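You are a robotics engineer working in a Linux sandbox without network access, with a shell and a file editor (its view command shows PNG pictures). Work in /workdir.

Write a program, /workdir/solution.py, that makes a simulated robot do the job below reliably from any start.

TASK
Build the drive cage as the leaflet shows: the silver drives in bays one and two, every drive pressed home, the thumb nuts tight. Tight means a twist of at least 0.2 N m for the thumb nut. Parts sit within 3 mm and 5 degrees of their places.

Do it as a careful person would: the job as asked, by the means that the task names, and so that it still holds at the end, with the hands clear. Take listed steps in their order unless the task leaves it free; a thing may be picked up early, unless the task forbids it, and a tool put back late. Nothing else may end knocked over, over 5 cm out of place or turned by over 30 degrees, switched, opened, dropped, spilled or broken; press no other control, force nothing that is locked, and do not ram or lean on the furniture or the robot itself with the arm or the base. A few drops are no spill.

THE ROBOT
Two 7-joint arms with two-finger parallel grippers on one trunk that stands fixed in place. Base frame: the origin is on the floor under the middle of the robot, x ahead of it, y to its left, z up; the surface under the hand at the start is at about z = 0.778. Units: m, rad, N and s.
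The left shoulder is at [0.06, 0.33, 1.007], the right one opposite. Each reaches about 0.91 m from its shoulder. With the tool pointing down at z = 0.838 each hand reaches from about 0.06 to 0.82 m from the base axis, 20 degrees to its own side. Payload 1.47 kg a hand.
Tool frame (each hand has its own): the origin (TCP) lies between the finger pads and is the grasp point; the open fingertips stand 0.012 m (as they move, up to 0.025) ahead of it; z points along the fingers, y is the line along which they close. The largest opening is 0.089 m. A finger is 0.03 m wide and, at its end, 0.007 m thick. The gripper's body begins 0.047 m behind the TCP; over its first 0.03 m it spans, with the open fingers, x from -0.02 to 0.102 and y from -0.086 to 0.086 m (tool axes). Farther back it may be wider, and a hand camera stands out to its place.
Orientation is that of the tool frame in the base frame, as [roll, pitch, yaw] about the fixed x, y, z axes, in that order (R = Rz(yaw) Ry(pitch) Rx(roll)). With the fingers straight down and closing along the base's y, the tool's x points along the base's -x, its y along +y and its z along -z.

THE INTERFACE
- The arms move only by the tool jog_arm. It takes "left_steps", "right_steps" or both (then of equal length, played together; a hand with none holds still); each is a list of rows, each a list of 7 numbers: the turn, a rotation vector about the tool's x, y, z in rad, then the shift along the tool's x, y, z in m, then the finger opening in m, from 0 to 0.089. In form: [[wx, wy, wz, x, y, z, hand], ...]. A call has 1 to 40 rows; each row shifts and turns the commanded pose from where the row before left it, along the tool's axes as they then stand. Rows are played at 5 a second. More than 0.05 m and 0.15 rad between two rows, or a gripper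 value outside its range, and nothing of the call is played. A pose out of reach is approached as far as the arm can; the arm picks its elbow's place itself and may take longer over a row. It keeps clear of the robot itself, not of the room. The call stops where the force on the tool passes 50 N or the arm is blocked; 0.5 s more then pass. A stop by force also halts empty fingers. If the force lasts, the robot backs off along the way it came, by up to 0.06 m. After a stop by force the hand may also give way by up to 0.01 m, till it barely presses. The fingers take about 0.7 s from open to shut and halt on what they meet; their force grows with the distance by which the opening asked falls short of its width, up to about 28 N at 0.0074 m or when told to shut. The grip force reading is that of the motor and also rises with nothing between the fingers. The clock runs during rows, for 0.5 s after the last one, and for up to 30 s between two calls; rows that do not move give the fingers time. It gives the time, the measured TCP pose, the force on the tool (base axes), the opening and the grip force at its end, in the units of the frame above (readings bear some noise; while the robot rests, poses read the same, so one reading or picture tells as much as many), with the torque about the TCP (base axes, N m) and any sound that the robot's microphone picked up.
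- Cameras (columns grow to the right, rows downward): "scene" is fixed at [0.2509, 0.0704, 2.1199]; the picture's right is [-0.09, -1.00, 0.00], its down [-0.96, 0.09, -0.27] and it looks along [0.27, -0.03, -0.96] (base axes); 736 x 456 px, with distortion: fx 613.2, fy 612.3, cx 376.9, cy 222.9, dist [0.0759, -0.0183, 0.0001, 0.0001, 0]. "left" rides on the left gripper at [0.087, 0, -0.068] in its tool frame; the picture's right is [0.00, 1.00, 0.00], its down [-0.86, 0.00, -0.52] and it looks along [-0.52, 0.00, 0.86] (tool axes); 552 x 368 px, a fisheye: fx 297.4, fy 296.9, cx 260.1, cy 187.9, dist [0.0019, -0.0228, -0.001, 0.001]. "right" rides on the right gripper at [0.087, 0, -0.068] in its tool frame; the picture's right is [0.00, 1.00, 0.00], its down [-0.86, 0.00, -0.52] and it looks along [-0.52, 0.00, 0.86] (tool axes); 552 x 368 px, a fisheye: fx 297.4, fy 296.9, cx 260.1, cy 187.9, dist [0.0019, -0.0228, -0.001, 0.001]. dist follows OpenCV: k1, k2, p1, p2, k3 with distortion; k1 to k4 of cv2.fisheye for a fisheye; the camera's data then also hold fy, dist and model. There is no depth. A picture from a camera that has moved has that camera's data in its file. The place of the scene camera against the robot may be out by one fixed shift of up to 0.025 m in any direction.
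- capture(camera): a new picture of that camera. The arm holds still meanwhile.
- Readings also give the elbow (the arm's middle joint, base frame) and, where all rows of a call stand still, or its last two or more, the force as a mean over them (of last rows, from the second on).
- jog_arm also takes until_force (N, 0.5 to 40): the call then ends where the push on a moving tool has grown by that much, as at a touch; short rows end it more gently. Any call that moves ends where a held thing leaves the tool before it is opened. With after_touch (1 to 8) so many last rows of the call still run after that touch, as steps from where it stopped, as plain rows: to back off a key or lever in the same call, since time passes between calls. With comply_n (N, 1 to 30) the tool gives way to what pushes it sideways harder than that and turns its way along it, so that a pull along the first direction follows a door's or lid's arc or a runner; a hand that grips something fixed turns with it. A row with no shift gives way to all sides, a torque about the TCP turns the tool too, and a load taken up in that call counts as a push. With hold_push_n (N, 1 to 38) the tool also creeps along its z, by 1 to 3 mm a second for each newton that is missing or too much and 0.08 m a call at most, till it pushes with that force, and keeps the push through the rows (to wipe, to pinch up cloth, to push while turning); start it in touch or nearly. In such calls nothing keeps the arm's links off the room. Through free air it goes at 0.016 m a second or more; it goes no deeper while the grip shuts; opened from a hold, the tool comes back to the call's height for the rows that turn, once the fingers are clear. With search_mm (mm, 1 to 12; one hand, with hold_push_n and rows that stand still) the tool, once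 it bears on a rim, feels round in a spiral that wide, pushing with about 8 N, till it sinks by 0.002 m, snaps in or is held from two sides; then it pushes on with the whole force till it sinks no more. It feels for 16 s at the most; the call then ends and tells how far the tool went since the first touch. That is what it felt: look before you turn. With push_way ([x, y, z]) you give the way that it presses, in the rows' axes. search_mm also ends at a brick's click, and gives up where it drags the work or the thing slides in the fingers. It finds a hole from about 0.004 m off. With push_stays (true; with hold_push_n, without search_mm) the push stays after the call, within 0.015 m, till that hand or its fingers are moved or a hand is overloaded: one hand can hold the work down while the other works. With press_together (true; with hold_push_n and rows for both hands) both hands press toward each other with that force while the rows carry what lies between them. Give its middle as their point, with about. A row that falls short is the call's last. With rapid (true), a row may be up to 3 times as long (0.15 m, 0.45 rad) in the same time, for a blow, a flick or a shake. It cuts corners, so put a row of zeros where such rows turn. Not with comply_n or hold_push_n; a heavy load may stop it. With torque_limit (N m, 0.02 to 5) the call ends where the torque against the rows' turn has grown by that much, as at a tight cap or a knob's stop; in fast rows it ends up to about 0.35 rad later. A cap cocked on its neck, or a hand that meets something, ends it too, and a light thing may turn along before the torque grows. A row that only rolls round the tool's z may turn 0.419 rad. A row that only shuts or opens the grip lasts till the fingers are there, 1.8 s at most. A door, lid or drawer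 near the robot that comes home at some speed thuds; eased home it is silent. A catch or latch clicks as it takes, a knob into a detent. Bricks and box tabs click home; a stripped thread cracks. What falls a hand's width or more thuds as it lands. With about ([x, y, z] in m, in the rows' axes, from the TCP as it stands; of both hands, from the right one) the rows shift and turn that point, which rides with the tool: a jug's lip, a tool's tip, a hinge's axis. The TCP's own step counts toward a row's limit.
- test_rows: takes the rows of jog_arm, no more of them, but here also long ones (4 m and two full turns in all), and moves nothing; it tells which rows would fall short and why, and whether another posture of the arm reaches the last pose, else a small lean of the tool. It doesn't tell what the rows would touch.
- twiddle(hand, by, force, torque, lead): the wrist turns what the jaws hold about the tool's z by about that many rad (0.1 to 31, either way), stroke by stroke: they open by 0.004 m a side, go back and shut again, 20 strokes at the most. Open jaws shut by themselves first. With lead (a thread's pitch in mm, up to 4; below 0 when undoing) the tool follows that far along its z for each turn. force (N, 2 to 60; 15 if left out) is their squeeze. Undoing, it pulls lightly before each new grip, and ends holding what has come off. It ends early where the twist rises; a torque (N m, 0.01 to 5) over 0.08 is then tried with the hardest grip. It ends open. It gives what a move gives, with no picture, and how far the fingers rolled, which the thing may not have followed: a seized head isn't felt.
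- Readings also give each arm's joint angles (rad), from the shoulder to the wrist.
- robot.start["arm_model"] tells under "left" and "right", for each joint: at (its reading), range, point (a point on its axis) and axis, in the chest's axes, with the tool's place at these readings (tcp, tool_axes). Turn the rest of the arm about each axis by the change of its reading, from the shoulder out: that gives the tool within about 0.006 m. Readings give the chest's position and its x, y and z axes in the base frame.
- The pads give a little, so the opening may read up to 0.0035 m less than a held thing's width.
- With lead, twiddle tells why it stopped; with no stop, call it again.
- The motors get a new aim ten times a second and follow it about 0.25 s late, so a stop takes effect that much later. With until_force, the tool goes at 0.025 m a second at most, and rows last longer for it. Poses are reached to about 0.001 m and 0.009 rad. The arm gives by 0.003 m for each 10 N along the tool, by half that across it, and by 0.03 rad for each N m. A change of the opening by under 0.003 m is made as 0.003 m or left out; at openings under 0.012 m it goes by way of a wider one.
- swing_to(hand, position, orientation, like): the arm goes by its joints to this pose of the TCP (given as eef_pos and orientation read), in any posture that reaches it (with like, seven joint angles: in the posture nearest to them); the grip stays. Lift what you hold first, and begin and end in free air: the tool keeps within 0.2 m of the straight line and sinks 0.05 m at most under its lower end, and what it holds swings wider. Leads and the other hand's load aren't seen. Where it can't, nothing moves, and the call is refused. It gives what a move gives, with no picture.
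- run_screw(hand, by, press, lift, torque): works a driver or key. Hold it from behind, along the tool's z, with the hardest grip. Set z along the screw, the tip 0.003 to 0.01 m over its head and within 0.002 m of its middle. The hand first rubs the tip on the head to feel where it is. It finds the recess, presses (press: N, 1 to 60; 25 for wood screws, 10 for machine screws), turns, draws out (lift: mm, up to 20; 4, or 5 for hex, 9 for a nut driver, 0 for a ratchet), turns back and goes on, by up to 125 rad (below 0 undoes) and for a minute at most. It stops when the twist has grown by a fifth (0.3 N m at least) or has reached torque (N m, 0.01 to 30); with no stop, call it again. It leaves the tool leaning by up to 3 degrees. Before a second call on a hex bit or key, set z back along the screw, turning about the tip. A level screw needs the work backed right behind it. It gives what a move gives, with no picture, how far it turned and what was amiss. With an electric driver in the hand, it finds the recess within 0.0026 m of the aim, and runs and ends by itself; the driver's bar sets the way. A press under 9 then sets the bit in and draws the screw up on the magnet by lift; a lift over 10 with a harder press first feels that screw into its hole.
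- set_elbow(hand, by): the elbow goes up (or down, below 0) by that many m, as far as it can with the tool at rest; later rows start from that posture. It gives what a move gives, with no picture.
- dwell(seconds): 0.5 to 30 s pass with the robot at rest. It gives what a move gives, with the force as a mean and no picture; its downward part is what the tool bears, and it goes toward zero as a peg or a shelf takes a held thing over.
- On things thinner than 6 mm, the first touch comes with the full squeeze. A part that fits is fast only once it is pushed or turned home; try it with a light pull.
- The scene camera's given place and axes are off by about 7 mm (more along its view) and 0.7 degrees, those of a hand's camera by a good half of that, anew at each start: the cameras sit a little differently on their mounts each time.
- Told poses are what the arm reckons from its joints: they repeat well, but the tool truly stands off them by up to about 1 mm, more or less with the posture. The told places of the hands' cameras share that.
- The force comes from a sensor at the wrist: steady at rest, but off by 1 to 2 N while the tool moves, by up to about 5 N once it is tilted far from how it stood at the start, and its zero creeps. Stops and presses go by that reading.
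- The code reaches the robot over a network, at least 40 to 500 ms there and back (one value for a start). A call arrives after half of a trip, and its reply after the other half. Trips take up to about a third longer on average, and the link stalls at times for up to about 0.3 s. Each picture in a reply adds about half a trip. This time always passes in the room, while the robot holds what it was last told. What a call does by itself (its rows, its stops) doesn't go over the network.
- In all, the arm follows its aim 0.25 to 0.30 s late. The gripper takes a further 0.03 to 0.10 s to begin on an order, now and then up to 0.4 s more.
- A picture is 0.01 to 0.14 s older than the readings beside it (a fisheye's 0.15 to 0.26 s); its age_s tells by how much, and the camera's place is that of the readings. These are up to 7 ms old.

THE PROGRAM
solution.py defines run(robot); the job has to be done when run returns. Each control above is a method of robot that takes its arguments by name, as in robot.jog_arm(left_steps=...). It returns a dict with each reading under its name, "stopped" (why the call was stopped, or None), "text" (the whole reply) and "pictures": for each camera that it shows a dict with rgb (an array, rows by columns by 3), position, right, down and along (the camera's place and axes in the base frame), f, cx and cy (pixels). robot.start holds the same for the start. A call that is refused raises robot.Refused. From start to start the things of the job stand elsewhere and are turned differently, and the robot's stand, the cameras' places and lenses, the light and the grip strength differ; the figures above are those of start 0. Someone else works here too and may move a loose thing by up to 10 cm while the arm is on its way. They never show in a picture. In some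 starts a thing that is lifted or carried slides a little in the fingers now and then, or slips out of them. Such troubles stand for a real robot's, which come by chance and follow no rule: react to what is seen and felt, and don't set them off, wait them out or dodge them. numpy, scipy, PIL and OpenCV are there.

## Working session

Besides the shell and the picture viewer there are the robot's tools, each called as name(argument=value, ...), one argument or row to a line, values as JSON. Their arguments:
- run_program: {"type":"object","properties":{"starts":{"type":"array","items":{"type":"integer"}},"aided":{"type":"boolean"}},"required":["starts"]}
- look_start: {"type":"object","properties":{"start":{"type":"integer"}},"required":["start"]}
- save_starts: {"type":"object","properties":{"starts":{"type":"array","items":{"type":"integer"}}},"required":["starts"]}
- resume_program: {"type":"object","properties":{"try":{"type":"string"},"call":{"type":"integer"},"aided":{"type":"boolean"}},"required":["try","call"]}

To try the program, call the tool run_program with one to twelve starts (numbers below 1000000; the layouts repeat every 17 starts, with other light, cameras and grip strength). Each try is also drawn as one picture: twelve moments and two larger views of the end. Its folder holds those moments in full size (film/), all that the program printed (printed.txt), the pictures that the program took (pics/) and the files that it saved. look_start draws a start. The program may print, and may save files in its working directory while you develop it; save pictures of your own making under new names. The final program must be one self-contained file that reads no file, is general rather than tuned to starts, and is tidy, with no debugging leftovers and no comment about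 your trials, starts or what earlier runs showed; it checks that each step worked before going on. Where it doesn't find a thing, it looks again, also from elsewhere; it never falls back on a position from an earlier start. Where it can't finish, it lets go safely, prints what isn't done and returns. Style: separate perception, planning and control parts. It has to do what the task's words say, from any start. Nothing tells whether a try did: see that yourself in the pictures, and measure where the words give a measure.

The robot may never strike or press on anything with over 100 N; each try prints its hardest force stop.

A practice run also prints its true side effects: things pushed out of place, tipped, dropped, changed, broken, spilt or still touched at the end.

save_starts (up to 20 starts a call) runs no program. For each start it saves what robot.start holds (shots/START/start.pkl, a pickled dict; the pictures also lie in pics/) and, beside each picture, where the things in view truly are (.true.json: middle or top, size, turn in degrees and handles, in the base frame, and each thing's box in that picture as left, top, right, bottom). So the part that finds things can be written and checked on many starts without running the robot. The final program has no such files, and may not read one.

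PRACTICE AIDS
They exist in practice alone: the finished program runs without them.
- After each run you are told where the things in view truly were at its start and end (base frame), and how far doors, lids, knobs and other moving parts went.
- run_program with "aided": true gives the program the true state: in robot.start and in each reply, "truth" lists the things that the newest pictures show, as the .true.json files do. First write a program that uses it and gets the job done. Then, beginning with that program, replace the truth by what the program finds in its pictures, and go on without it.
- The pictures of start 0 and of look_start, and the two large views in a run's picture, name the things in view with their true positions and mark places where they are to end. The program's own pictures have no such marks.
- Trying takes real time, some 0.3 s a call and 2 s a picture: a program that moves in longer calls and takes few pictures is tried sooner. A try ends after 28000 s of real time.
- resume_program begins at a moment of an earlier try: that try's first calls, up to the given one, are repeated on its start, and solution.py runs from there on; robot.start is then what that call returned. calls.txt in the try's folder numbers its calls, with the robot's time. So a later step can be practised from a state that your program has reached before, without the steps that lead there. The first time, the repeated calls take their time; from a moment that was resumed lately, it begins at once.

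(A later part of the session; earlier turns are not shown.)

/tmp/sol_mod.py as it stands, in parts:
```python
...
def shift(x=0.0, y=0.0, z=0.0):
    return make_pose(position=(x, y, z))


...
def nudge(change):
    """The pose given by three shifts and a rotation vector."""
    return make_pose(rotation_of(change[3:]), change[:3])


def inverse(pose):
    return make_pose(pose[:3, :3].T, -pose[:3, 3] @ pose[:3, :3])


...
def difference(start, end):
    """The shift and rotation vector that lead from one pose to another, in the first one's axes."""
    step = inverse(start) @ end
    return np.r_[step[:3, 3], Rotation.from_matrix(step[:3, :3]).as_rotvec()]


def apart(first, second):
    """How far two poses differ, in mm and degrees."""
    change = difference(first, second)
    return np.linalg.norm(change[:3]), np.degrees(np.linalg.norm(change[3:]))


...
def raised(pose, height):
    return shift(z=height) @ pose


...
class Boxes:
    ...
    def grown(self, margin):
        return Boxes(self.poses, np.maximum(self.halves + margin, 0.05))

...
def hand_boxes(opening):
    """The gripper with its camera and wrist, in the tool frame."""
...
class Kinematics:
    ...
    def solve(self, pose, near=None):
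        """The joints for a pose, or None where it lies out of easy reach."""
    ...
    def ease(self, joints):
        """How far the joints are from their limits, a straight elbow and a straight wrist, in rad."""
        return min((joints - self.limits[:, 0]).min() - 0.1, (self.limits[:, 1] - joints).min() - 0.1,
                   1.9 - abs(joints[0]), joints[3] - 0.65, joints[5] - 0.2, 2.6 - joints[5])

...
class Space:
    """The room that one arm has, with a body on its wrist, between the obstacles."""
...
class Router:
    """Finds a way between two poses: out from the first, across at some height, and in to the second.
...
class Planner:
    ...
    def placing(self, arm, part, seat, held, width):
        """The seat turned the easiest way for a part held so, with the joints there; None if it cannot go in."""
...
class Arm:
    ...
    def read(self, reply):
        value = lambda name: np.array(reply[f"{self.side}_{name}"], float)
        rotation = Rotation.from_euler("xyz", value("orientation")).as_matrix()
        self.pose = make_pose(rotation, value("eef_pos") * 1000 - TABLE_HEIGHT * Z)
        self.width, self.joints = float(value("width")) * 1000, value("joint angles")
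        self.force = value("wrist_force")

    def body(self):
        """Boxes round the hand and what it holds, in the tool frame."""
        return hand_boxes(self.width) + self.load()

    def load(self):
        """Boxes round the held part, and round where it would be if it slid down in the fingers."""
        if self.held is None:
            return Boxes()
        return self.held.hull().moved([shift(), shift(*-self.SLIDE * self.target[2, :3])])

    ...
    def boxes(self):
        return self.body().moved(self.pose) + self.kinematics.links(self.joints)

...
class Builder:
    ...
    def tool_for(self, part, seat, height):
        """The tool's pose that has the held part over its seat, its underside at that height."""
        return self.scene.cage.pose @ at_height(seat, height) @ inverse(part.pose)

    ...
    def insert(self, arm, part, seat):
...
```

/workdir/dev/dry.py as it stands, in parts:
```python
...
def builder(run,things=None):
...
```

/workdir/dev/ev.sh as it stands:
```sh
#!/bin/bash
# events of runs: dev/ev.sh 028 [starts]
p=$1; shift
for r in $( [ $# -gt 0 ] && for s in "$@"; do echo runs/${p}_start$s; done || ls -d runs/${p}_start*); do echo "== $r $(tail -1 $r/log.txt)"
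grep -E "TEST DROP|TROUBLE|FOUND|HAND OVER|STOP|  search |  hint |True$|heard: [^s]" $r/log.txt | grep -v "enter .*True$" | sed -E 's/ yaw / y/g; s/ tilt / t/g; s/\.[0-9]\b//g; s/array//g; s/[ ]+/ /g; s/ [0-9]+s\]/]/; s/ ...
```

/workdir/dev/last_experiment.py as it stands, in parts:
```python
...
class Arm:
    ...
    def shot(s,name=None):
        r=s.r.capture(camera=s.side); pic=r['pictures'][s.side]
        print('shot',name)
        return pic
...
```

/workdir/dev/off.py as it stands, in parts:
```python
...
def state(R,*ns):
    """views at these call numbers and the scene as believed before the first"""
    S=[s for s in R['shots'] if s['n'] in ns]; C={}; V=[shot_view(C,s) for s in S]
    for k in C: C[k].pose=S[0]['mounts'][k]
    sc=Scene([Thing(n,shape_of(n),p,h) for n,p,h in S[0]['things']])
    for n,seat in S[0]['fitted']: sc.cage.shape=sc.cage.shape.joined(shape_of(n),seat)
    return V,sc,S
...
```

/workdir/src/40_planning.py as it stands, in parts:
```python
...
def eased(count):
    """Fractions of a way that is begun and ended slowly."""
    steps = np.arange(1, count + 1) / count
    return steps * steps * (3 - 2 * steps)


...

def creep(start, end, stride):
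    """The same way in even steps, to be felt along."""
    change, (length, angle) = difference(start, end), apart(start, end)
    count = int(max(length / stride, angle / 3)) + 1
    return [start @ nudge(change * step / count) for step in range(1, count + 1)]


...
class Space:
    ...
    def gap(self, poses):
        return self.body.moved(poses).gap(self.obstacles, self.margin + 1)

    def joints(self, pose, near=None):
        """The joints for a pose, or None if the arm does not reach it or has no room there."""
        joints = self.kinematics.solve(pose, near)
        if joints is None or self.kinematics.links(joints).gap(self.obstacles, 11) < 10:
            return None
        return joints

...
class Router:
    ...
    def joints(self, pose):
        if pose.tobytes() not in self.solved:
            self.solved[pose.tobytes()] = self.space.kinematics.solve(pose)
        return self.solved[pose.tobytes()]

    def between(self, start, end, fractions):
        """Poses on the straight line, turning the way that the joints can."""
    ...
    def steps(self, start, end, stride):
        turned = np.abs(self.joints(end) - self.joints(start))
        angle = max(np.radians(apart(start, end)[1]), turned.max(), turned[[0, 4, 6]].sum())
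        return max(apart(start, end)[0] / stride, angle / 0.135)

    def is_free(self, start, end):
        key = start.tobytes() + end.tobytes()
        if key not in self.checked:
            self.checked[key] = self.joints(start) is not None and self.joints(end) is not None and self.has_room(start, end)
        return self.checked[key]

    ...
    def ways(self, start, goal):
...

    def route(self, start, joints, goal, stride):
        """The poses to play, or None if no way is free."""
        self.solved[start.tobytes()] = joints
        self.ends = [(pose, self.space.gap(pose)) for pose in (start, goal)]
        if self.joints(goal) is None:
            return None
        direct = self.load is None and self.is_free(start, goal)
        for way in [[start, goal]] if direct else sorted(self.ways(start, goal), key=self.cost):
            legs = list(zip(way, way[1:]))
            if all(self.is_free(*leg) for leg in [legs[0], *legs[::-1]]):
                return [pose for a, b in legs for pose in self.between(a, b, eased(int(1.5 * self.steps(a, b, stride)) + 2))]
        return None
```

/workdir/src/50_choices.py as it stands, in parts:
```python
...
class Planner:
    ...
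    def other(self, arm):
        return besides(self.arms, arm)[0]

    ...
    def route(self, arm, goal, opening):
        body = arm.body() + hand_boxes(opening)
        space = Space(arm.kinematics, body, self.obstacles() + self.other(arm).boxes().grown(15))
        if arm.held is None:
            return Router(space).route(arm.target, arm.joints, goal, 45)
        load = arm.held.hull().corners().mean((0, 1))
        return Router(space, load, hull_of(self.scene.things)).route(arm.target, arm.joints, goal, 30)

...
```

resume_program(
  try="028_start6",
  call=95,
)

```text
start 6: the program ran to its end; ended at 455 s after 64 calls; force stops 0; side effects: dc wall1 is still touched; picture: runs/031_start6/film.png
truly, at the start (base frame, m): cage floor middle [0.39, 0.059, 0.843], turned 96.0 degrees; backplane middle [0.655, 0.06, 0.793], turned -90.0 degrees; grooved wall middle [0.604, -0.145, 0.837], turned -90.0 degrees; grooved wall middle [0.656, -0.145, 0.837], turned 90.0 degrees; divider middle [0.49, 0.385, 0.822], turned -90.0 degrees; divider middle [0.49, 0.349, 0.822], turned -90.0 degrees; divider middle [0.49, 0.313, 0.822], turned -90.0 degrees; divider middle [0.49, 0.277, 0.822], turned -90.0 degrees; divider middle [0.49, 0.241, 0.822], turned -90.0 degrees; divider middle [0.49, 0.205, 0.822], turned -90.0 degrees; cage cover middle [0.426, -0.133, 0.792], turned -2.0 degrees; flash drive middle [0.615, 0.249, 0.832], turned -90.0 degrees; flash drive middle [0.615, 0.387, 0.832], turned -90.0 degrees; disk drive middle [0.615, 0.203, 0.832], turned -90.0 degrees; disk drive middle [0.615, 0.295, 0.832], turned -90.0 degrees; disk drive middle [0.615, 0.341, 0.832], turned -90.0 degrees
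truly, at the end (base frame, m): cage floor middle [0.421, 0.048, 0.844], turned -88.0 degrees; backplane middle [0.421, 0.048, 0.794], turned -88.0 degrees; grooved wall middle [0.462, 0.05, 0.961], turned 90.0 degrees; grooved wall middle [0.656, -0.145, 0.837], turned 90.0 degrees; divider middle [0.49, 0.385, 0.822], turned -90.0 degrees; divider middle [0.49, 0.349, 0.822], turned -90.0 degrees; divider middle [0.49, 0.313, 0.822], turned -90.0 degrees; divider middle [0.49, 0.277, 0.822], turned -90.0 degrees; divider middle [0.49, 0.241, 0.822], turned -90.0 degrees; divider middle [0.49, 0.205, 0.822], turned -90.0 degrees; cage cover middle [0.426, -0.133, 0.792], turned -2.0 degrees; flash drive middle [0.615, 0.249, 0.832], turned -90.0 degrees; flash drive middle [0.615, 0.387, 0.832], turned -90.0 degrees; disk drive middle [0.615, 0.203, 0.832], turned -90.0 degrees; disk drive middle [0.615, 0.295, 0.832], turned -90.0 degrees; disk drive middle [0.615, 0.341, 0.832], turned -90.0 degrees
search (0, 0, 0) (0, 0, 0) 
    [ 0.2 -0.2 -4.4] F[-0.1  0.   0.1] T[-0.01  0.    0.  ] True
    [  0.2  -0.8 -84.1] F[ 0.4  0.4 -1. ] T[ 0.   -0.01  0.03] False 11.2 
search (1.5, 1, 0) (0, 0, 0) 
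    [ 1.6 -0.1 -4.5] F[0.1 0.2 0.1] T[-0.13  0.02 -0.01] True
    [ -0.1  -1.8 -85.4] F[ 0.4 -0.5 -1.7] T[-0.14  0.02 -0.01] False 9.6 
search (-1, 1, 0) (0, 0, 0.6) 
    [-0.3  1.6 -4. ] F[ 1.6 -1.7 -0.5] T[-0.2  -0.05 -0.03] True
    [  2.3  -1.2 -82.2] F[ 1.1  0.7 -0.8] T[-0.03 -0.07 -0.02] False 12.9 
search (0, 0, 0) (0, 1, 0) 
    [ 1.5  1.7 -6. ] F[1.  0.4 0. ] T[-0.08 -0.01  0.05] True
    [  3.3  -1.7 -86.1] F[ 0.5 -2.  -0.7] T[-0.16 -0.08  0.06] False 11.8 
wig2 (0, 0, 0) (0, 0, 0) 
    [ 0.8  1.7 -2.3] F[ 2.3 -0.9  0.1] T[ 0.   -0.1  -0.01] True
    [ 0.4  1.4 -2.7] F[ 2.  -1.6  3.1] T[ 0.08 -0.11  0.01] False 5.4 
    [ 0.3  1.3 -2.8] F[ 2.7 -1.1  1.8] T[ 0.11 -0.13  0.  ] False 5.4 
wig2 (1.5, 1, 0) (0, 0, 0) 
    [ 1.4  2.1 -1.5] F[ 0.3 -0.1  0.7] T[ 0.05 -0.03 -0.03] True
    [  1.6   1.5 -14.5] F[ 2.3  0.  -1.4] T[-0.05 -0.12 -0.08] False 5.4 
    [  1.6   0.7 -29.3] F[ 2.9 -0.4  1.6] T[ 0.16 -0.15 -0.05] False 5.4 
wig2 (-1, 1, 0) (0, 0, 0.6) 
    [ -1.1   1.9 -22.2] F[ 1.3  1.3 -5.4] T[-0.01 -0.23 -0.02] False
wig2 (0, 0, 0) (0, 1, 0) 
    [  0.8   1.2 -21.7] F[ 1.9  1.7 -3.5] T[-0.08 -0.18 -0.01] False
wig3 (0, 0, 0) (0, 0, 0) 
    [  1.3   1.4 -15. ] F[ 3.5  0.7 -0.8] T[ 0.04 -0.26  0.02] True
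    [-0.6  1.7  1.7] F[ 2.3  1.9 -1.5] T[-0.04 -0.26  0.03] False 5.5 
    [-1.1  1.5 19.4] F[ 0.3  0.2 -1.1] T[-0.02  0.03 -0.02] False 5.4 
wig3 (1.5, 1, 0) (0, 0, 0) 
    [2.2 0.8 6.1] F[ 0.4  0.  -0.2] T[ 0.    0.07 -0.01] True
    [1.6 0.2 6. ] F[-0.1 -0.9  2.5] T[0.01 0.09 0.  ] False 5.4 
    [1.3 0.5 6. ] F[-0.1 -0.4  2.4] T[-0.01  0.07 -0.01] False 5.4 
wig3 (-1, 1, 0) (0, 0, 0.6) 
    [0.  1.2 6.1] F[ 0.3 -0.2  0.9] T[ 0.13 -0.07 -0.06] True
    [-1.1  3.1  5.6] F[0.  2.3 2.6] T[-0.09  0.01 -0.01] False 5.4 
    [-0.7  3.1  5.5] F[-0.4  3.4  2.9] T[-0.15  0.02 -0.02] False 5.4 
wig3 (0, 0, 0) (0, 1, 0) 
    [1.  3.6 4.6] F[-0.2  2.6 -1.6] T[ 0.11  0.01 -0.01] True
    [1.2 4.4 3.8] F[0.  2.3 3. ] T[-0.05  0.05 -0.01] False 5.4 
    [0.7 4.5 3.5] F[0.3 3.3 2.4] T[-0.04  0.03 -0.02] False 5.4
```

```bash
cd /workdir && dev/ev.sh 028 | cut -c1-150 | head -120; sed -n '/\[18[3-9] /p;/\[19[0-2] /p' runs/028_start3/log.txt | cut -c1-200
```

```text
== runs/028_start0 [390 1155s] real 1020 cpu 158
[135] TROUBLE the wall does not sit at its height
[144] hint wall (381,94,114) y-90 t6 0.31
[144] search 216 (200,-106,73) y163 t91 0.58 113
[144] FOUND wall (200,-106,73) y163 t91 ( ([232, -61, 72]),  (([379., 86., 168.]), -90, 5))
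[146] TROUBLE the wall is not where it was
[150] heard: thud
[187] hint wall (378,90,4) y-89 t0 0.44
[187] search 216 (272,-11,71) y7 t89 0.12 3024
[187] search 2256 (278,-229,-1) y90 t36 0.14 2213
[187] search 4608 (83,-268,68) y-148 t0 0.14 593
[187] search 0 (263,-17,71) y-12 t88 0.04 2843
[187] FOUND wall (378,90,4) y-89 t0 ( ([377, 90, 59]),  (([378., 91., 61.]), -90, 0))
[250] TEST DROP divider 10 22 (590,134,137) y89 t0
[251] TROUBLE the divider was let fall as a test
[255] hint divider (584,126,134) y89 t0 0.00
[255] search 216 (384,-73,0) y0 t0 0.00 0
[255] search 2256 (384,-73,0) y0 t0 0.00 0
[255] search 4608 (384,-73,4) y0 t0 0.00 0
[255] search 6300 (384,-73,4) y0 t0 0.00 0
[280] hint divider (420,103,39) y-88 t0 0.18
[280] search 216 (592,118,3) y-84 t89 0.68 1595
[280] FOUND divider (592,118,3) y-84 t89 ( ([593, 78. , 3]),  (([593., 77., 1.]), -82, 90))
[280] PART divider left (593,78,19) y91 t179 76 88 True
[287] HAND OVER (600,11,101) y90 t135 (600,-31,121) y-0 t135
[352] TEST DROP divider 15 41 (548,155,48) y89 t0
[353] TROUBLE the divider was let fall as a test
[390] hint divider (589,298,4) y90 t1 0.16
[390] search 216 (517,180,5) y37 t91 0.24 1087
[390] search 2256 (558,150,33) y21 t116 0.34 1544
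[390] search 4608 (513,177,19) y16 t89 0.41 1532
[390] search 8820 (558,150,33) y21 t116 0.33 1543
[390] FOUND divider (513,177,19) y16 t89 ( ([525. , 139, 19]),  (([525., 139., 18.]), 16, 90))
[390] TROUBLE neither hand can take the divider where it lies
== runs/028_start1 [86 278s] real 271 cpu 42
[49] TEST DROP backplane 7 33 (551,-0,43) y-97 t0
[50] TROUBLE the backplane was let fall as a test
[86] hint backplane (-8,-1,-5) y-2 t9 0.25
[86] search 216 (552,-0,0) y82 t179 0.73 1036
[86] FOUND backplane (552,-0,0) y82 t179 ( ([552, -0, -4]),  (([553., 0., 5.]), -98, 0))
[86] TROUBLE neither hand can take the backplane where it lies
== runs/028_start2 [188 733s] real 729 cpu 201
[116] TEST DROP wall 53 59 (289,49,151) y-89 t0
[118] TROUBLE the wall was let fall as a test
[122] hint wall (289,97,151) y-89 t0 0.00
[122] search 216 (89,-102,0) y0 t0 0.00 0
[122] search 2256 (89,-102,0) y0 t0 0.00 0
[122] search 4608 (89,-102,4) y0 t0 0.00 0
[122] search 7560 (89,-102,4) y0 t0 0.00 0
[133] TROUBLE the right hand finds no free way
[135] hint wall (289,97,151) y-89 t0 0.00
[135] search 216 (89,-102,0) y0 t0 0.00 0
[135] search 2256 (89,-102,0) y0 t0 0.00 0
[135] search 4608 (89,-102,4) y0 t0 0.00 0
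[135] search 7560 (89,-102,4) y0 t0 0.00 0
[146] TROUBLE the right hand finds no free way
[148] hint wall (289,97,151) y-89 t0 0.00
[148] search 216 (89,-102,0) y0 t0 0.00 0
[148] search 2256 (89,-102,0) y0 t0 0.00 0
[148] search 4608 (89,-102,4) y0 t0 0.00 0
[148] search 7560 (89,-102,4) y0 t0 0.00 0
[159] TROUBLE the right hand finds no free way
[161] hint wall (289,97,151) y-89 t0 0.00
[161] search 216 (89,-102,0) y0 t0 0.00 0
[161] search 2256 (89,-102,0) y0 t0 0.00 0
[161] search 4608 (89,-102,4) y0 t0 0.00 0
[161] search 7560 (89,-102,4) y0 t0 0.00 0
[173] TROUBLE the right hand finds no free way
[175] hint wall (289,97,151) y-89 t0 0.00
[175] search 216 (89,-102,0) y0 t0 0.00 0
[175] search 2256 (89,-102,0) y0 t0 0.00 0
[175] search 4608 (89,-102,4) y0 t0 0.00 0
[175] search 7560 (89,-102,4) y0 t0 0.00 0
[188] TROUBLE the right hand finds no free way
== runs/028_start3 [484 1415s] real 1181 cpu 100
[144] TEST DROP divider 7 26 (542,68,48) y-88 t0
[145] TROUBLE the divider was let fall as a test
[184] hint divider (589,102,3) y90 t1 0.14
[184] search 216 (549,69,1) y-18 t90 0.78 2017
[184] FOUND divider (549,69,1) y35 t90 ( ([550, 29, 1]),  (([550., 30., 1.]), 92, 90))
[184] PART divider left (550,29,17) y-88 t180 76 88 True
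[189] STOP stopped in row 1 (left hand): the force on the tool passed its limit at 50 N (the readings are from after the 
[191] TROUBLE the divider was missed by the fingers
[228] hint divider (420,52,19) y-86 t1 0.13
[228] search 216 (566,1,1) y-93 t90 0.75 2181
[228] FOUND divider (566,1,1) y-93 t90 ( ([568, -38, 1]),  (([568., -38., 1.]), -89, 90))
[228] PART divider left (568,-38,17) y92 t180 76 88 True
[235] HAND OVER (600,-38,101) y90 t135 (600,-81,121) y-180 t135
[448] TEST DROP black drive 3 42 (684,109,56) y-89 t0
[449] TROUBLE the black drive was let fall as a test
[477] hint black drive (420,20,21) y-87 t10 0.28
[477] search 216 (828,251,103) y56 t171 0.17 222
[477] search 2256 (815,55,-3) y1 t19 0.42 378
[477] search 4608 (703,84,35) y-127 t88 0.49 883
[477] search 3780 (703,84,35) y-127 t88 0.49 883
[477] FOUND black drive (703,84,35) y-127 t88 ( ([703, 134, 36]),  (([703., 136., 37.]), 38, 90))
[484] HAND OVER (600,-40,99) y-90 t135 (600,-88,128) y180 t135
[484] TROUBLE the left hand finds no free way
[484] HAND OVER (600,-40,99) y-90 t135 (600,-88,128) y180 t135
[484] TROUBLE the left hand finds no free way
[484] HAND OVER (600,-40,99) y-90 t135 (600,-88,128) y180 t135
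[484] TROUBLE the left hand finds no free way
[484] HAND OVER (600,-40,99) y-90 t135 (600,-88,128) y180 t135
[484] TROUBLE the left hand finds no free way
[484] HAND OVER (600,-40,99) y-90 t135 (600,-88,128) y180 t135
[484] TROUBLE the left hand finds no free way
== runs/028_start4 [195 718s] real 632 cpu 111
[47] TEST DROP floor 16 32 (405,51,24) y-12 t0
[48] TROUBLE the floor was let fall as a test
[87] hint floor (6,-1,1) y0 t2 0.06
[87] search 31 (411,54,-0) y-4 t0 0.49 3503
[87] FOUND floor (411,54,-0) y-4 t0 ( ([411, 54, 65. ]),  (([411., 54., 65.]), -4, 0))
[138] TEST DROP wall 48 53 (480,11,152) y89 t0
[140] heard: thud
[140] TROUBLE the wall was let fall as a test
[145] hint wall (433,10,151) y90 t0 0.00
[145] search 216 (233,-189,0) y0 t0 0.00 0
[145] search 2256 (233,-189,0) y0 t0 0.00 0
[145] search 4608 (233,-189,4) y0 t0 0.00 0
[145] search 6300 (233,-189,4) y0 t0 0.00 0
[184 559s]   move right (340.0,-340.0,290.0) yaw 0.0 tilt 180.0 29 rows 2.9s err 1.6 [-0.5 -0.7  0.3  2.3  0.2  1.5 -0.2]
[184 559s] LOCATE divider (527.1,57.1,48.3) yaw -87.7 tilt 0.3 14
[184 559s]   hint divider (589.4,102.7,3.7) yaw 90.0 tilt 1.8 0.14
[184 559s]   search 216 (549.2,69.8,1.2) yaw -18.9 tilt 90.0 0.78 2017
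[184 559s] FOUND divider (549.2,69.8,1.5) yaw 35.1 tilt 90.0 ('middle', array([550.4,  29.8,   1.5]), 'truth', (array([550.,  30.,   1.]), 92.0, 90))
[184 559s] PART divider left (550.4,29.8,17.6) yaw -88.3 tilt 180.0 76.0 88.0 True
[185 570s]   move left (550.4,29.8,97.6) yaw -88.3 tilt 180.0 27 rows 4.4s err 1.8 [ 0.6  0.4 -0.1  1.7  0.1  1.  -1. ]
[186 570s]   confirm divider 0.76 151 [ 0.3  0.1  0.2 -0.1 -0.   0. ]
[187 576s]   at [-1.6 -0.9  4.6] False
[189 579s]      STOP stopped in row 1 (left hand): the force on the tool passed its limit at 50 N (the readings are from after the 
[189 579s]   grip divider 23.5 [2.2 0.5 1.5]
[191 583s] TROUBLE the divider was missed by the fingers
```

```bash
cd /workdir && cat dev/dry.py dev/dry2.py; nproc; free -g | head -2
```

```text
"""kinematic dry run of the planning on saved surveys"""
import sys; sys.path.insert(0,'/workdir/dev')
from off import *
import sol_mod as M
M._time=time
class Fake:
    class Refused(Exception): pass
    def __init__(s,n): s.start=start_of(n)
def builder(run,things=None):
    n=int(run.split('start')[1]); B=Builder(Fake(n)); C=cams(n); B.rows=0
    B.scene=B.planner.scene=Scene(things or saved_things(run))
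    for a in B.arms:
        a.camera=C[a.side]; a.pose=a.target=a.home; a.joints=a.kinematics.solve(a.home); a.width=a.opening=60
    def play(a,poses,opening=None,rest=0,**o):
        poses=list(poses); B.rows+=len(poses)+rest+2.5
        for p,q in zip([a.target]+poses,poses):
            d=apart(p,q); assert d[0]<50 and (d[1]<8.5 or d[0]<1e-6),d
        if opening is not None: a.opening=opening; a.width=opening if opening else B.expect
        if poses:
            a.pose=a.target=poses[-1]; j=a.kinematics.solve(a.pose,a.joints); a.joints=j if j is not None else a.kinematics.solve(a.pose); assert a.joints is not None,fmt(a.pose)
    Arm.play=play; Arm.look=lambda a:type('V',(),dict(tools={m.side:m.pose for m in B.arms}))
    Scene.confirm=Scene.measure_held=lambda *a:True
    def fis(s,v,part,seat): part.pose=s.cage.pose@seat; return 0
    Scene.find_in_guides=fis
    grasp=Builder.grasp
    def tk(part,pick): B.expect=pick.grip.width; grasp(B,part,pick); B.expect=25
    B.grasp=tk
    Arm.roll=lambda *a,**k:True; Arm.twiddle=lambda *a,**k:True
    def pr(part,seat):
        try: Builder.press(B,part,seat)
        except Lost: pass
    B.press=pr; B.survey=lambda:0
    return B
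if __name__=='__main__':
    verbose=len(sys.argv)>2
    for run in sorted(glob.glob('runs/02[45]_start'+sys.argv[1])):
        L=[]; M.log=print if verbose else lambda *a:L.append(a)
        B=builder(run); t=time.time()
        try: B.build(); r='ok'
        except Exception as e:
            import traceback; r=str(e)+str([a for a in L if a[0]=='PART'][-1:])+traceback.format_exc().splitlines()[-4]
        print(run,r,'%.0f s cpu'%(time.time()-t),'%.0f s robot'%(B.rows/5),[a[1:] for a in L if a[0]=='SITE'],''.join(a[2][0] for a in L if a[0]=='PART'),sum('in the way' in a[0] for a in L),[a[1] for a in L if a[0]=='TROUBLE'][:3])
"""dry run of the recovery for parts lying at random"""
import sys; sys.path.insert(0,'/workdir/dev')
from dry import *
rng=np.random.default_rng(int(sys.argv[1])); names=sys.argv[3:] 
for it in range(int(sys.argv[2])):
    run=rng.choice(sorted(glob.glob('runs/02[45]_start*'))); L=[]; M.log=lambda *a:L.append(a); M.print=lambda *a:0
    B=builder(run); sc=B.scene; sc.cage.pose=B.planner.site()
    k=rng.choice([i for i,(n,_) in enumerate(LEAFLET) if not names or n.split()[-1] in names]); near=lambda n:min(sc.named(n),key=lambda p:apart(p.pose,sc.cage.pose)[0])
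    for n,seat in LEAFLET[:k]: sc.absorb(near(n),seat)
    n,seat=LEAFLET[k]; part=near(n); a,b=part.pose[:2,3].copy(),sc.cage.pose[:2,3]
    S=stances(part.shape,(0,90),[0],180)
    if n in('cover','backplane','nut'): S=[s for s in S if abs(s[2,2])>0.9]
    if n in('wall','divider'): S=[s for s in S if abs(s[2,1 if n=='wall' else 0])>0.9]
    while True:
        p=turn(Z,rng.uniform(0,360))@S[rng.integers(len(S))]; m=apply(p,part.shape.middle())
        p=shift(*(a+(b-a)*rng.uniform()+rng.normal(0,50,2)-m[:2]))@p
        if part.shape.hull.moved(p).gap(hull_of(sc.others(part)))>1: break
    part.pose=p; t=time.time()
    try: B.fit(part,seat); r='ok'
    except Trouble as e: r=str(e)
    print(run[9:],n,p[2,:3].round(),apply(p,part.shape.middle()).round(),'gap %.0f'%part.shape.hull.moved(p).gap(hull_of(sc.others(part))),r,'%.0fs'%(time.time()-t),[' '.join(map(str,a[2:])) for a in L if a[0]=='PART'],[a[1:] for a in L if a[0]=='HAND OVER'],flush=True)
2
               total        used        free      shared  buff/cache   available
Mem:               3           0           3           0           0           3
```

```bash
cd /workdir && for r in runs/02[678]_start*; do grep -H -B3 "left the tool" $r/log.txt | cut -c1-150 | sed 's/runs.//; s/.log.txt//; s/  */ /g'; done | head -60; dev/ev.sh 028 5 6 7 8 9 | grep -v -E " search | hint " | cut -c1-140 | uniq -f1 | head -70
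```

```text
027_start1-[418 857s] move right (405.0,-254.5,71.0) yaw 23.1 tilt 180.0 28 rows 3.1s err 2.6 [-0. -0.2 0.2 2.6 0.1 0.7 -0.2]
027_start1-[419 857s] confirm cover 0.89 160 [-0.7 -0.5 -0.4 0. 0. -0. ]
027_start1-[421 861s] grip cover 12.0 [ 0.5 0.8 -0.1]
027_start1:[422 863s] STOP stopped in row 5 (right hand): the held thing left the tool; the commanded pose is now the measured one
027_start13-[364 774s] confirm black drive 0.38 72 [-0.2 0.3 -0. 0. -0. -0.3]
027_start13-[366 778s] grip black drive 15.100000000000001 [-0.5 -0.3 -0.5]
027_start13-[368 787s] heard: thud
027_start13:[368 787s] STOP stopped in row 30 (left hand): the held thing left the tool; the commanded pose is now the measured one
027_start8-[135 332s] move left (490.4,154.6,128.0) yaw -0.1 tilt 180.0 12 rows 2.1s err 0.8 [ 0.5 0.1 -0.1 2.2 0. 0.9 0.4]
027_start8-[136 332s] confirm divider 0.76 54 [ 0.4 0. 0.2 0. -0. -0.1]
027_start8-[138 335s] grip divider 2.7 [0.5 0.5 0.2]
027_start8:[139 338s] STOP stopped in row 7 (left hand): the held thing left the tool; the commanded pose is now the measured one
028_start7-[46 138s] grip floor 4.8 [1.3 0.2 0.4]
028_start7-[47 140s] other arm in the way
028_start7-[48 145s] move right (340.0,-340.0,290.0) yaw 0.0 tilt 180.0 17 rows 3.3s err 0.6 [ 0. -0.7 -0.1 2.3 -0. 1.5 0. ]
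028_start7:[49 148s] STOP stopped in row 11 (left hand): the held thing left the tool; the commanded pose is now the measured one
== runs/028_start5 [195 581s] real 499 cpu 53
[144] TEST DROP divider 9 23 (461,186,48) y90 t0
[145] TROUBLE the divider was let fall as a test
[178] FOUND divider (463,184,1) y72 t90 ( ([463, 144. , 1]),  (([463., 144., 1.]), 90, 90))
[178] PART divider left (500,144,16) y0 t180 80 89 True
[181] at [-0 0 3] True
[184] HAND OVER (337,-139,80) y-0 t127 (315,-181,117) y-0 t127
[195] TROUBLE the right hand finds no free way
== runs/028_start6 [172 504s] real 492 cpu 78
[130] TROUBLE the wall is not in its guides
[164] TROUBLE the right hand finds no free way
== runs/028_start7 [132 460s] real 394 cpu 50
[49] STOP stopped in row 11 (left hand): the held thing left the tool; the commanded pose is now the measured one
[49] TROUBLE the floor slipped out of the left hand
[80] FOUND floor (452,64,0) y-3 t0 ( ([452, 64, 65. ]),  (([453., 66., 65.]), -3, 0))
[102] TEST DROP backplane 2 44 (651,22,41) y-85 t0
[103] TROUBLE the backplane was let fall as a test
[132] FOUND backplane (760,9,15) y87 t177 ( ([760, 9, 10]),  (([652., 23., 15.]), -85, 0))
[132] TROUBLE neither hand can take the backplane where it lies
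== runs/028_start8 [328 880s] real 804 cpu 88
[103] STOP stopped in row 40 (right hand): it sank and bears again, or is held from two sides; the commanded pose is now 
[150] TEST DROP divider 14 20 (411,80,137) y91 t0
[151] heard: thud
[151] TROUBLE the divider was let fall as a test
[183] FOUND divider (450,40,1) y37 t90 ( ([490, 40, 1]),  (([491., 41., 1.]), 86, 90))
[183] PART divider left (490,40,17) y-178 t180 76 88 True
[189] HAND OVER (500,11,101) y90 t135 (500,-31,121) y-180 t135
[303] TEST DROP divider 16 53 (294,249,48) y90 t0
[304] TROUBLE the divider was let fall as a test
[320] TROUBLE the left hand finds no free way
== runs/028_start9 [479 1657s] real 1542 cpu 325
[110] TROUBLE the wall does not sit at its height
[137] FOUND wall (505,28,5) y88 t0 ( ([505, 28, 60]),  (([505., 29., 61.]), 88, 0))
[149] TEST DROP wall 13 65 (636,-144,151) y89 t0
[150] heard: thud
[150] TROUBLE the wall was let fall as a test
[170] FOUND wall (646,-144,24) y89 t0 ( ([ 645, -144, 79]),  (([ 645., -144., 79.]), 90, 0))
[205] TEST DROP divider 10 25 (564,89,48) y88 t0
[206] TROUBLE the divider was let fall as a test
[239] FOUND divider (563,99,1) y142 t90 ( ([562, 59, 1]),  (([562., 59., 1.]), 89, 90))
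[239] PART divider left (599,58,16) y-0 t180 80 89 True
[242] at [ 0 -0 2] True
[245] HAND OVER (337,10,150) y-0 t135 (300,-31,171) y-0 t135
[417] TEST DROP silver drive 41 56 (595,225,187) y-90 t0
[419] heard: thud
[419] TROUBLE the silver drive was let fall as a test
[431] TROUBLE the left hand finds no free way
```

```bash
cd /workdir && cp -r src /tmp/src_v2 && python3 - <<'EOF'
import re
def sub(f,a,b,n=1):
    s=open(f).read(); assert s.count(a)>=1,(f,a); open(f,'w').write(s.replace(a,b) if n==0 else s.replace(a,b,n))
# ---- router
f='src/40_planning.py'
s=open(f).read()
s=s[:s.index('    def route(self, start, joints, goal, stride):')]
s+='''    def plain_way(self, start, goal):
        if self.load is None and self.is_free(start, goal):
            return [start, goal]
        for way in sorted(self.ways(start, goal), key=self.cost):
            legs = list(zip(way, way[1:]))
            if all(self.is_free(*leg) for leg in [legs[0], *legs[::-1]]):
                return way
        return None

    def branch(self, tree, toward, length):
        """Adds to a tree of ways a free leg toward a pose, no longer than so many steps. Gives the new way, if any."""
        way = min(tree, key=lambda way: self.steps(way[-1], toward, 14))
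        share = length / max(self.steps(way[-1], toward, 14), length)
        pose = toward if share == 1 else self.between(way[-1], toward, [share])[0]
        if not self.is_free(way[-1], pose) or self.space.gap(pose) < self.space.margin:
            return None
        tree.append(way + [pose])
        return tree[-1]

    def winding_way(self, start, goal):
        """Grows trees of free legs from both ends, toward poses drawn by lot, till they meet."""
        lots, trees = np.random.default_rng(0), [[[start]], [[goal]]]
        for _ in range(1500):
            trees.reverse()
            near = trees[0][lots.integers(len(trees[0]))][-1]
            toward = shift(*lots.normal((-30, 0, 50), 90)) @ near @ nudge(lots.normal(0, (0, 0, 0, 0.3, 0.3, 0.8)))
            out = self.joints(toward) is not None and self.branch(trees[0], toward, 8)
            back = out and self.branch(trees[1], out[-1], 8)
            while back and back[-1] is not out[-1]:
                back = self.branch(trees[1], out[-1], 8)
            if back:
                way = out + back[-2::-1]
                return self.shortened(way if way[0] is start else way[::-1])
        return None

    def shortened(self, way):
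        if len(way) < 3:
            return way
        last = next((index for index in range(len(way) - 1, 1, -1) if self.is_free(way[0], way[index])), 1)
        return way[:1] + self.shortened(way[last:])

    def route(self, start, joints, goal, stride):
        """The poses to play, or None if no way is free."""
        self.solved[start.tobytes()] = joints
        self.ends = [(pose, self.space.gap(pose)) for pose in (start, goal)]
        if self.joints(goal) is None or self.space.joints(goal) is None or self.ends[1][1] < 0:
            return None
        way = self.plain_way(start, goal) or self.winding_way(start, goal)
        if way is None:
            return None
        poses = [start]
        for first, last in zip(way, way[1:]):
            for pose in self.between(first, last, eased(int(1.5 * self.steps(first, last, stride)) + 2)):
                poses += creep(poses[-1], pose, 48, 8.3)
        return poses[1:]
'''
open(f,'w').write(s)
sub(f,'''def creep(start, end, stride):
    """The same way in even steps, to be felt along."""
    change, (length, angle) = difference(start, end), apart(start, end)
    count = int(max(length / stride, angle / 3)) + 1''','''def creep(start, end, stride, degrees=3.0):
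    """The same way in even steps."""
    change, (length, angle) = difference(start, end), apart(start, end)
    count = int(max(length / stride, angle / degrees)) + 1''')
EOF
cat > dev/h.py <<'EOF'
import sys; sys.path.insert(0,'/workdir/dev')
from dry import *
def restore(run,n=None):
    """a dry builder in the state of a shot"""
    R=load(run); s=[x for x in R['shots'] if n is None or x['n']<=n][-1]
    V,sc,S=state(R,s['n']); B=builder(run,sc.things); B.scene=B.planner.scene=sc
    for a in B.arms:
        a.pose=a.target=s['tools'][a.side]; a.joints=s['joints'][a.side]; a.width=a.opening=min(s['widths'][a.side],89); a.held=next((t for t in sc.things if t.holder==a.side),None)
    B.done=len(s['fitted']); B.shot=s
    return B
EOF
tail -25 runs/028_start5/log.txt | grep -v -E "File|\^" | cut -c1-200
```

```text
[195 581s]   other arm in the way
[195 581s] TROUBLE the right hand finds no free way
[195 581s]   other arm in the way
[195 581s] TROUBLE the right hand finds no free way
[195 581s]   other arm in the way
[195 581s] TROUBLE the right hand finds no free way
[195 581s]   other arm in the way
[195 581s] TROUBLE the right hand finds no free way
[195 581s]   other arm in the way
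[195 581s] TROUBLE the right hand finds no free way
[195 581s] Traceback (most recent call last):
    try: _run(robot)
    Builder(robot).build()
    self.persist(self.fit, part, seat)
    raise Trouble("no further try is left")
<run_path>.Trouble: no further try is left

[195 581s] real 499 cpu 53
```

```bash
cd /workdir && python3 - <<'EOF'
def sub(f,a,b,n=1):
    s=open(f).read(); assert s.count(a)>=1,(f,a); open(f,'w').write(s.replace(a,b) if n==0 else s.replace(a,b,n))
sub('src/50_choices.py','''        body = arm.body() + hand_boxes(opening)
        space = Space(arm.kinematics, body, self.obstacles() + self.other(arm).boxes().grown(15))
''','''        other = self.other(arm)
        obstacles = self.obstacles() + other.boxes().grown(0 if other.held else 15)
        space = Space(arm.kinematics, arm.body() + hand_boxes(opening), obstacles)
''')
EOF
sed -n '/^\[18[4-9] /p;/^\[19[0-5] /p' runs/028_start5/log.txt | head -14 | cut -c1-200
cat > /tmp/t.py <<'EOF'
import sys; sys.path.insert(0,'/workdir/dev')
from h import *
M.log=print
B=restore('runs/028_start5'); print(B.shot['n'],B.done,[(a.side,fmt(a.pose),a.joints,a.held) for a in B.arms])
EOF
python3 /tmp/t.py
```

```text
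[184 551s] HAND OVER (337.3,-139.6,80.5) yaw -0.0 tilt 127.8 (315.5,-181.1,117.0) yaw -0.0 tilt 127.8
[186 562s]   move left (337.3,-139.6,80.5) yaw -0.0 tilt 127.8 42 rows 8.9s err 1.3 [-0.2  0.6  1.1  2.2  0.8  0.5  0.2]
[187 566s]   move right (332.5,-215.6,148.0) yaw -0.2 tilt 127.6 12 rows 2.7s err 2.5 [ 0.  -0.2 -0.2  2.5  0.7  1.5 -0.2]
[189 566s]   confirm divider 0.77 169 [-0.5 -1.  -0.1 -0.4  0.1 -0.1]
[190 570s]   at [-1.7 -0.3  1.2] False
[192 572s]   grip divider 2.9 [0.4 0.3 0.2]
[195 581s]   move left (340.0,340.0,290.0) yaw 0.0 tilt 180.0 18 rows 3.3s err 1.2 [-0.7 -0.8  0.4  2.3  0.3  1.5 -0.4]
[195 581s]   other arm in the way
[195 581s] TROUBLE the right hand finds no free way
[195 581s]   other arm in the way
[195 581s] TROUBLE the right hand finds no free way
[195 581s]   other arm in the way
[195 581s] TROUBLE the right hand finds no free way
[195 581s]   other arm in the way
189 3 [('left', '(336.6,-138.5,81.0) yaw -0.2 tilt 127.8', array([-0.19,  0.6 ,  1.07,  2.19,  0.81,  0.5 ,  0.25]), <sol_mod.Thing object at 0x7fbfc2091e50>), ('right', '(330.5,-214.2,147.3) yaw 0.0 tilt 127.1', array([ 0.01, -0.17, -0.16,  2.5 ,  0.7 ,  1.47, -0.23]), None)]
```

```bash
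cd /workdir && cat > /tmp/t.py <<'EOF'
import sys; sys.path.insert(0,'/workdir/dev')
from h import *
M.log=print
B=restore('runs/028_start5'); L,Rr=B.arms; part=L.held; w=L.pose@part.pose
p=Rr.pose@shift(z=50); Rr.joints=Rr.kinematics.solve(p,Rr.joints); Rr.pose=Rr.target=p; Rr.width=3; Rr.opening=0; B.expect=3; Rr.held=part; part.holder='right'; part.pose=inverse(p)@w; L.held=None
L.pose=L.target=L.home; L.joints=L.kinematics.solve(L.home)
print(fmt(p),Rr.joints,Rr.kinematics.ease(Rr.joints),fmt(B.scene.cage.pose))
t=time.time(); B.fit(part,LEAFLET[3][1]); print(time.time()-t)
EOF
python3 /tmp/t.py 2>&1 | tail -12 | cut -c1-200
```

```text
  File "/tmp/t.py", line 8, in <module>
    t=time.time(); B.fit(part,LEAFLET[3][1]); print(time.time()-t)
                   ~~~~~^^^^^^^^^^^^^^^^^^^^
  File "/tmp/sol_mod.py", line 1946, in fit
    self.insert(arm, part, placing[0])
    ~~~~~~~~~~~^^^^^^^^^^^^^^^^^^^^^^^
  File "/tmp/sol_mod.py", line 1860, in insert
    self.move(arm, self.tool_for(part, seat, kind.entry + ARRIVAL))
    ~~~~~~~~~^^^^^^^^^^^^^^^^^^^^^^^^^^^^^^^^^^^^^^^^^^^^^^^^^^^^^^
  File "/tmp/sol_mod.py", line 1684, in move
    raise Trouble(f"the {arm.side} hand finds no free way")
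sol_mod.Trouble: the right hand finds no free way
```

```bash
cd /workdir && cat >> /tmp/t.py <<'EOF'
EOF
sed -i 's/^t=time.time(); B.fit.*$//' /tmp/t.py && cat >> /tmp/t.py <<'EOF'
seat=B.planner.placing(Rr,part,LEAFLET[3][1],part.pose,3); print(seat[1]); goal=B.tool_for(part,seat[0],138); print(fmt(goal))
sp=Space(Rr.kinematics,Rr.body(),B.planner.obstacles()+L.boxes().grown(15)); print(sp.gap(p),sp.gap(goal),sp.joints(goal),sp.joints(p,Rr.joints))
print(Rr.kinematics.solve(p), Rr.kinematics.limits.T)
r=Router(sp); r.solved[p.tobytes()]=Rr.joints; r.ends=[(q,sp.gap(q)) for q in (p,goal)]
for h in (10,30,60,100): print(h,r.joints(raised(p,h)),r.is_free(p,raised(p,h)))
for h in (10,30,60,100): print(h,r.joints(raised(goal,h)),r.is_free(goal,raised(goal,h)))
EOF
python3 /tmp/t.py 2>&1 | tail -16 | cut -c1-200
```

```text
(312.8,-178.5,117.1) yaw 0.0 tilt 127.1 [-0.04 -0.17 -0.    2.6   0.8   1.36 -0.26] 0.4551068390623524 (362.2,136.4,-0.8) yaw -89.5 tilt 0.0
[1.04 0.5  0.   1.61 0.01 1.02 1.03]
(360.1,186.5,219.2) yaw 0.5 tilt 179.5
9.0 5.859876981432791 None [-0.04 -0.17 -0.    2.6   0.8   1.36 -0.26]
[-0.04 -0.17  0.    2.6   0.8   1.36 -0.26] [[-3.05 -2.02 -3.05 -0.05 -3.05 -1.66 -3.05]
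 [ 3.05  2.06  3.05  3.16  3.05  3.11  3.05]]
10 [-0.04 -0.19  0.    2.6   0.79  1.38 -0.24] True
30 [-0.05 -0.24  0.    2.58  0.78  1.43 -0.2 ] True
60 [-0.06 -0.3   0.    2.55  0.76  1.5  -0.14] True
100 [-0.08 -0.36  0.    2.49  0.75  1.6  -0.06] True
10 [1.04 0.43 0.   1.36 0.01 1.35 1.03] False
30 [1.04 0.43 0.   1.3  0.01 1.41 1.03] False
60 [1.04 0.44 0.   1.19 0.01 1.5  1.03] False
100 [1.04 0.49 0.   1.   0.01 1.64 1.03] False
```

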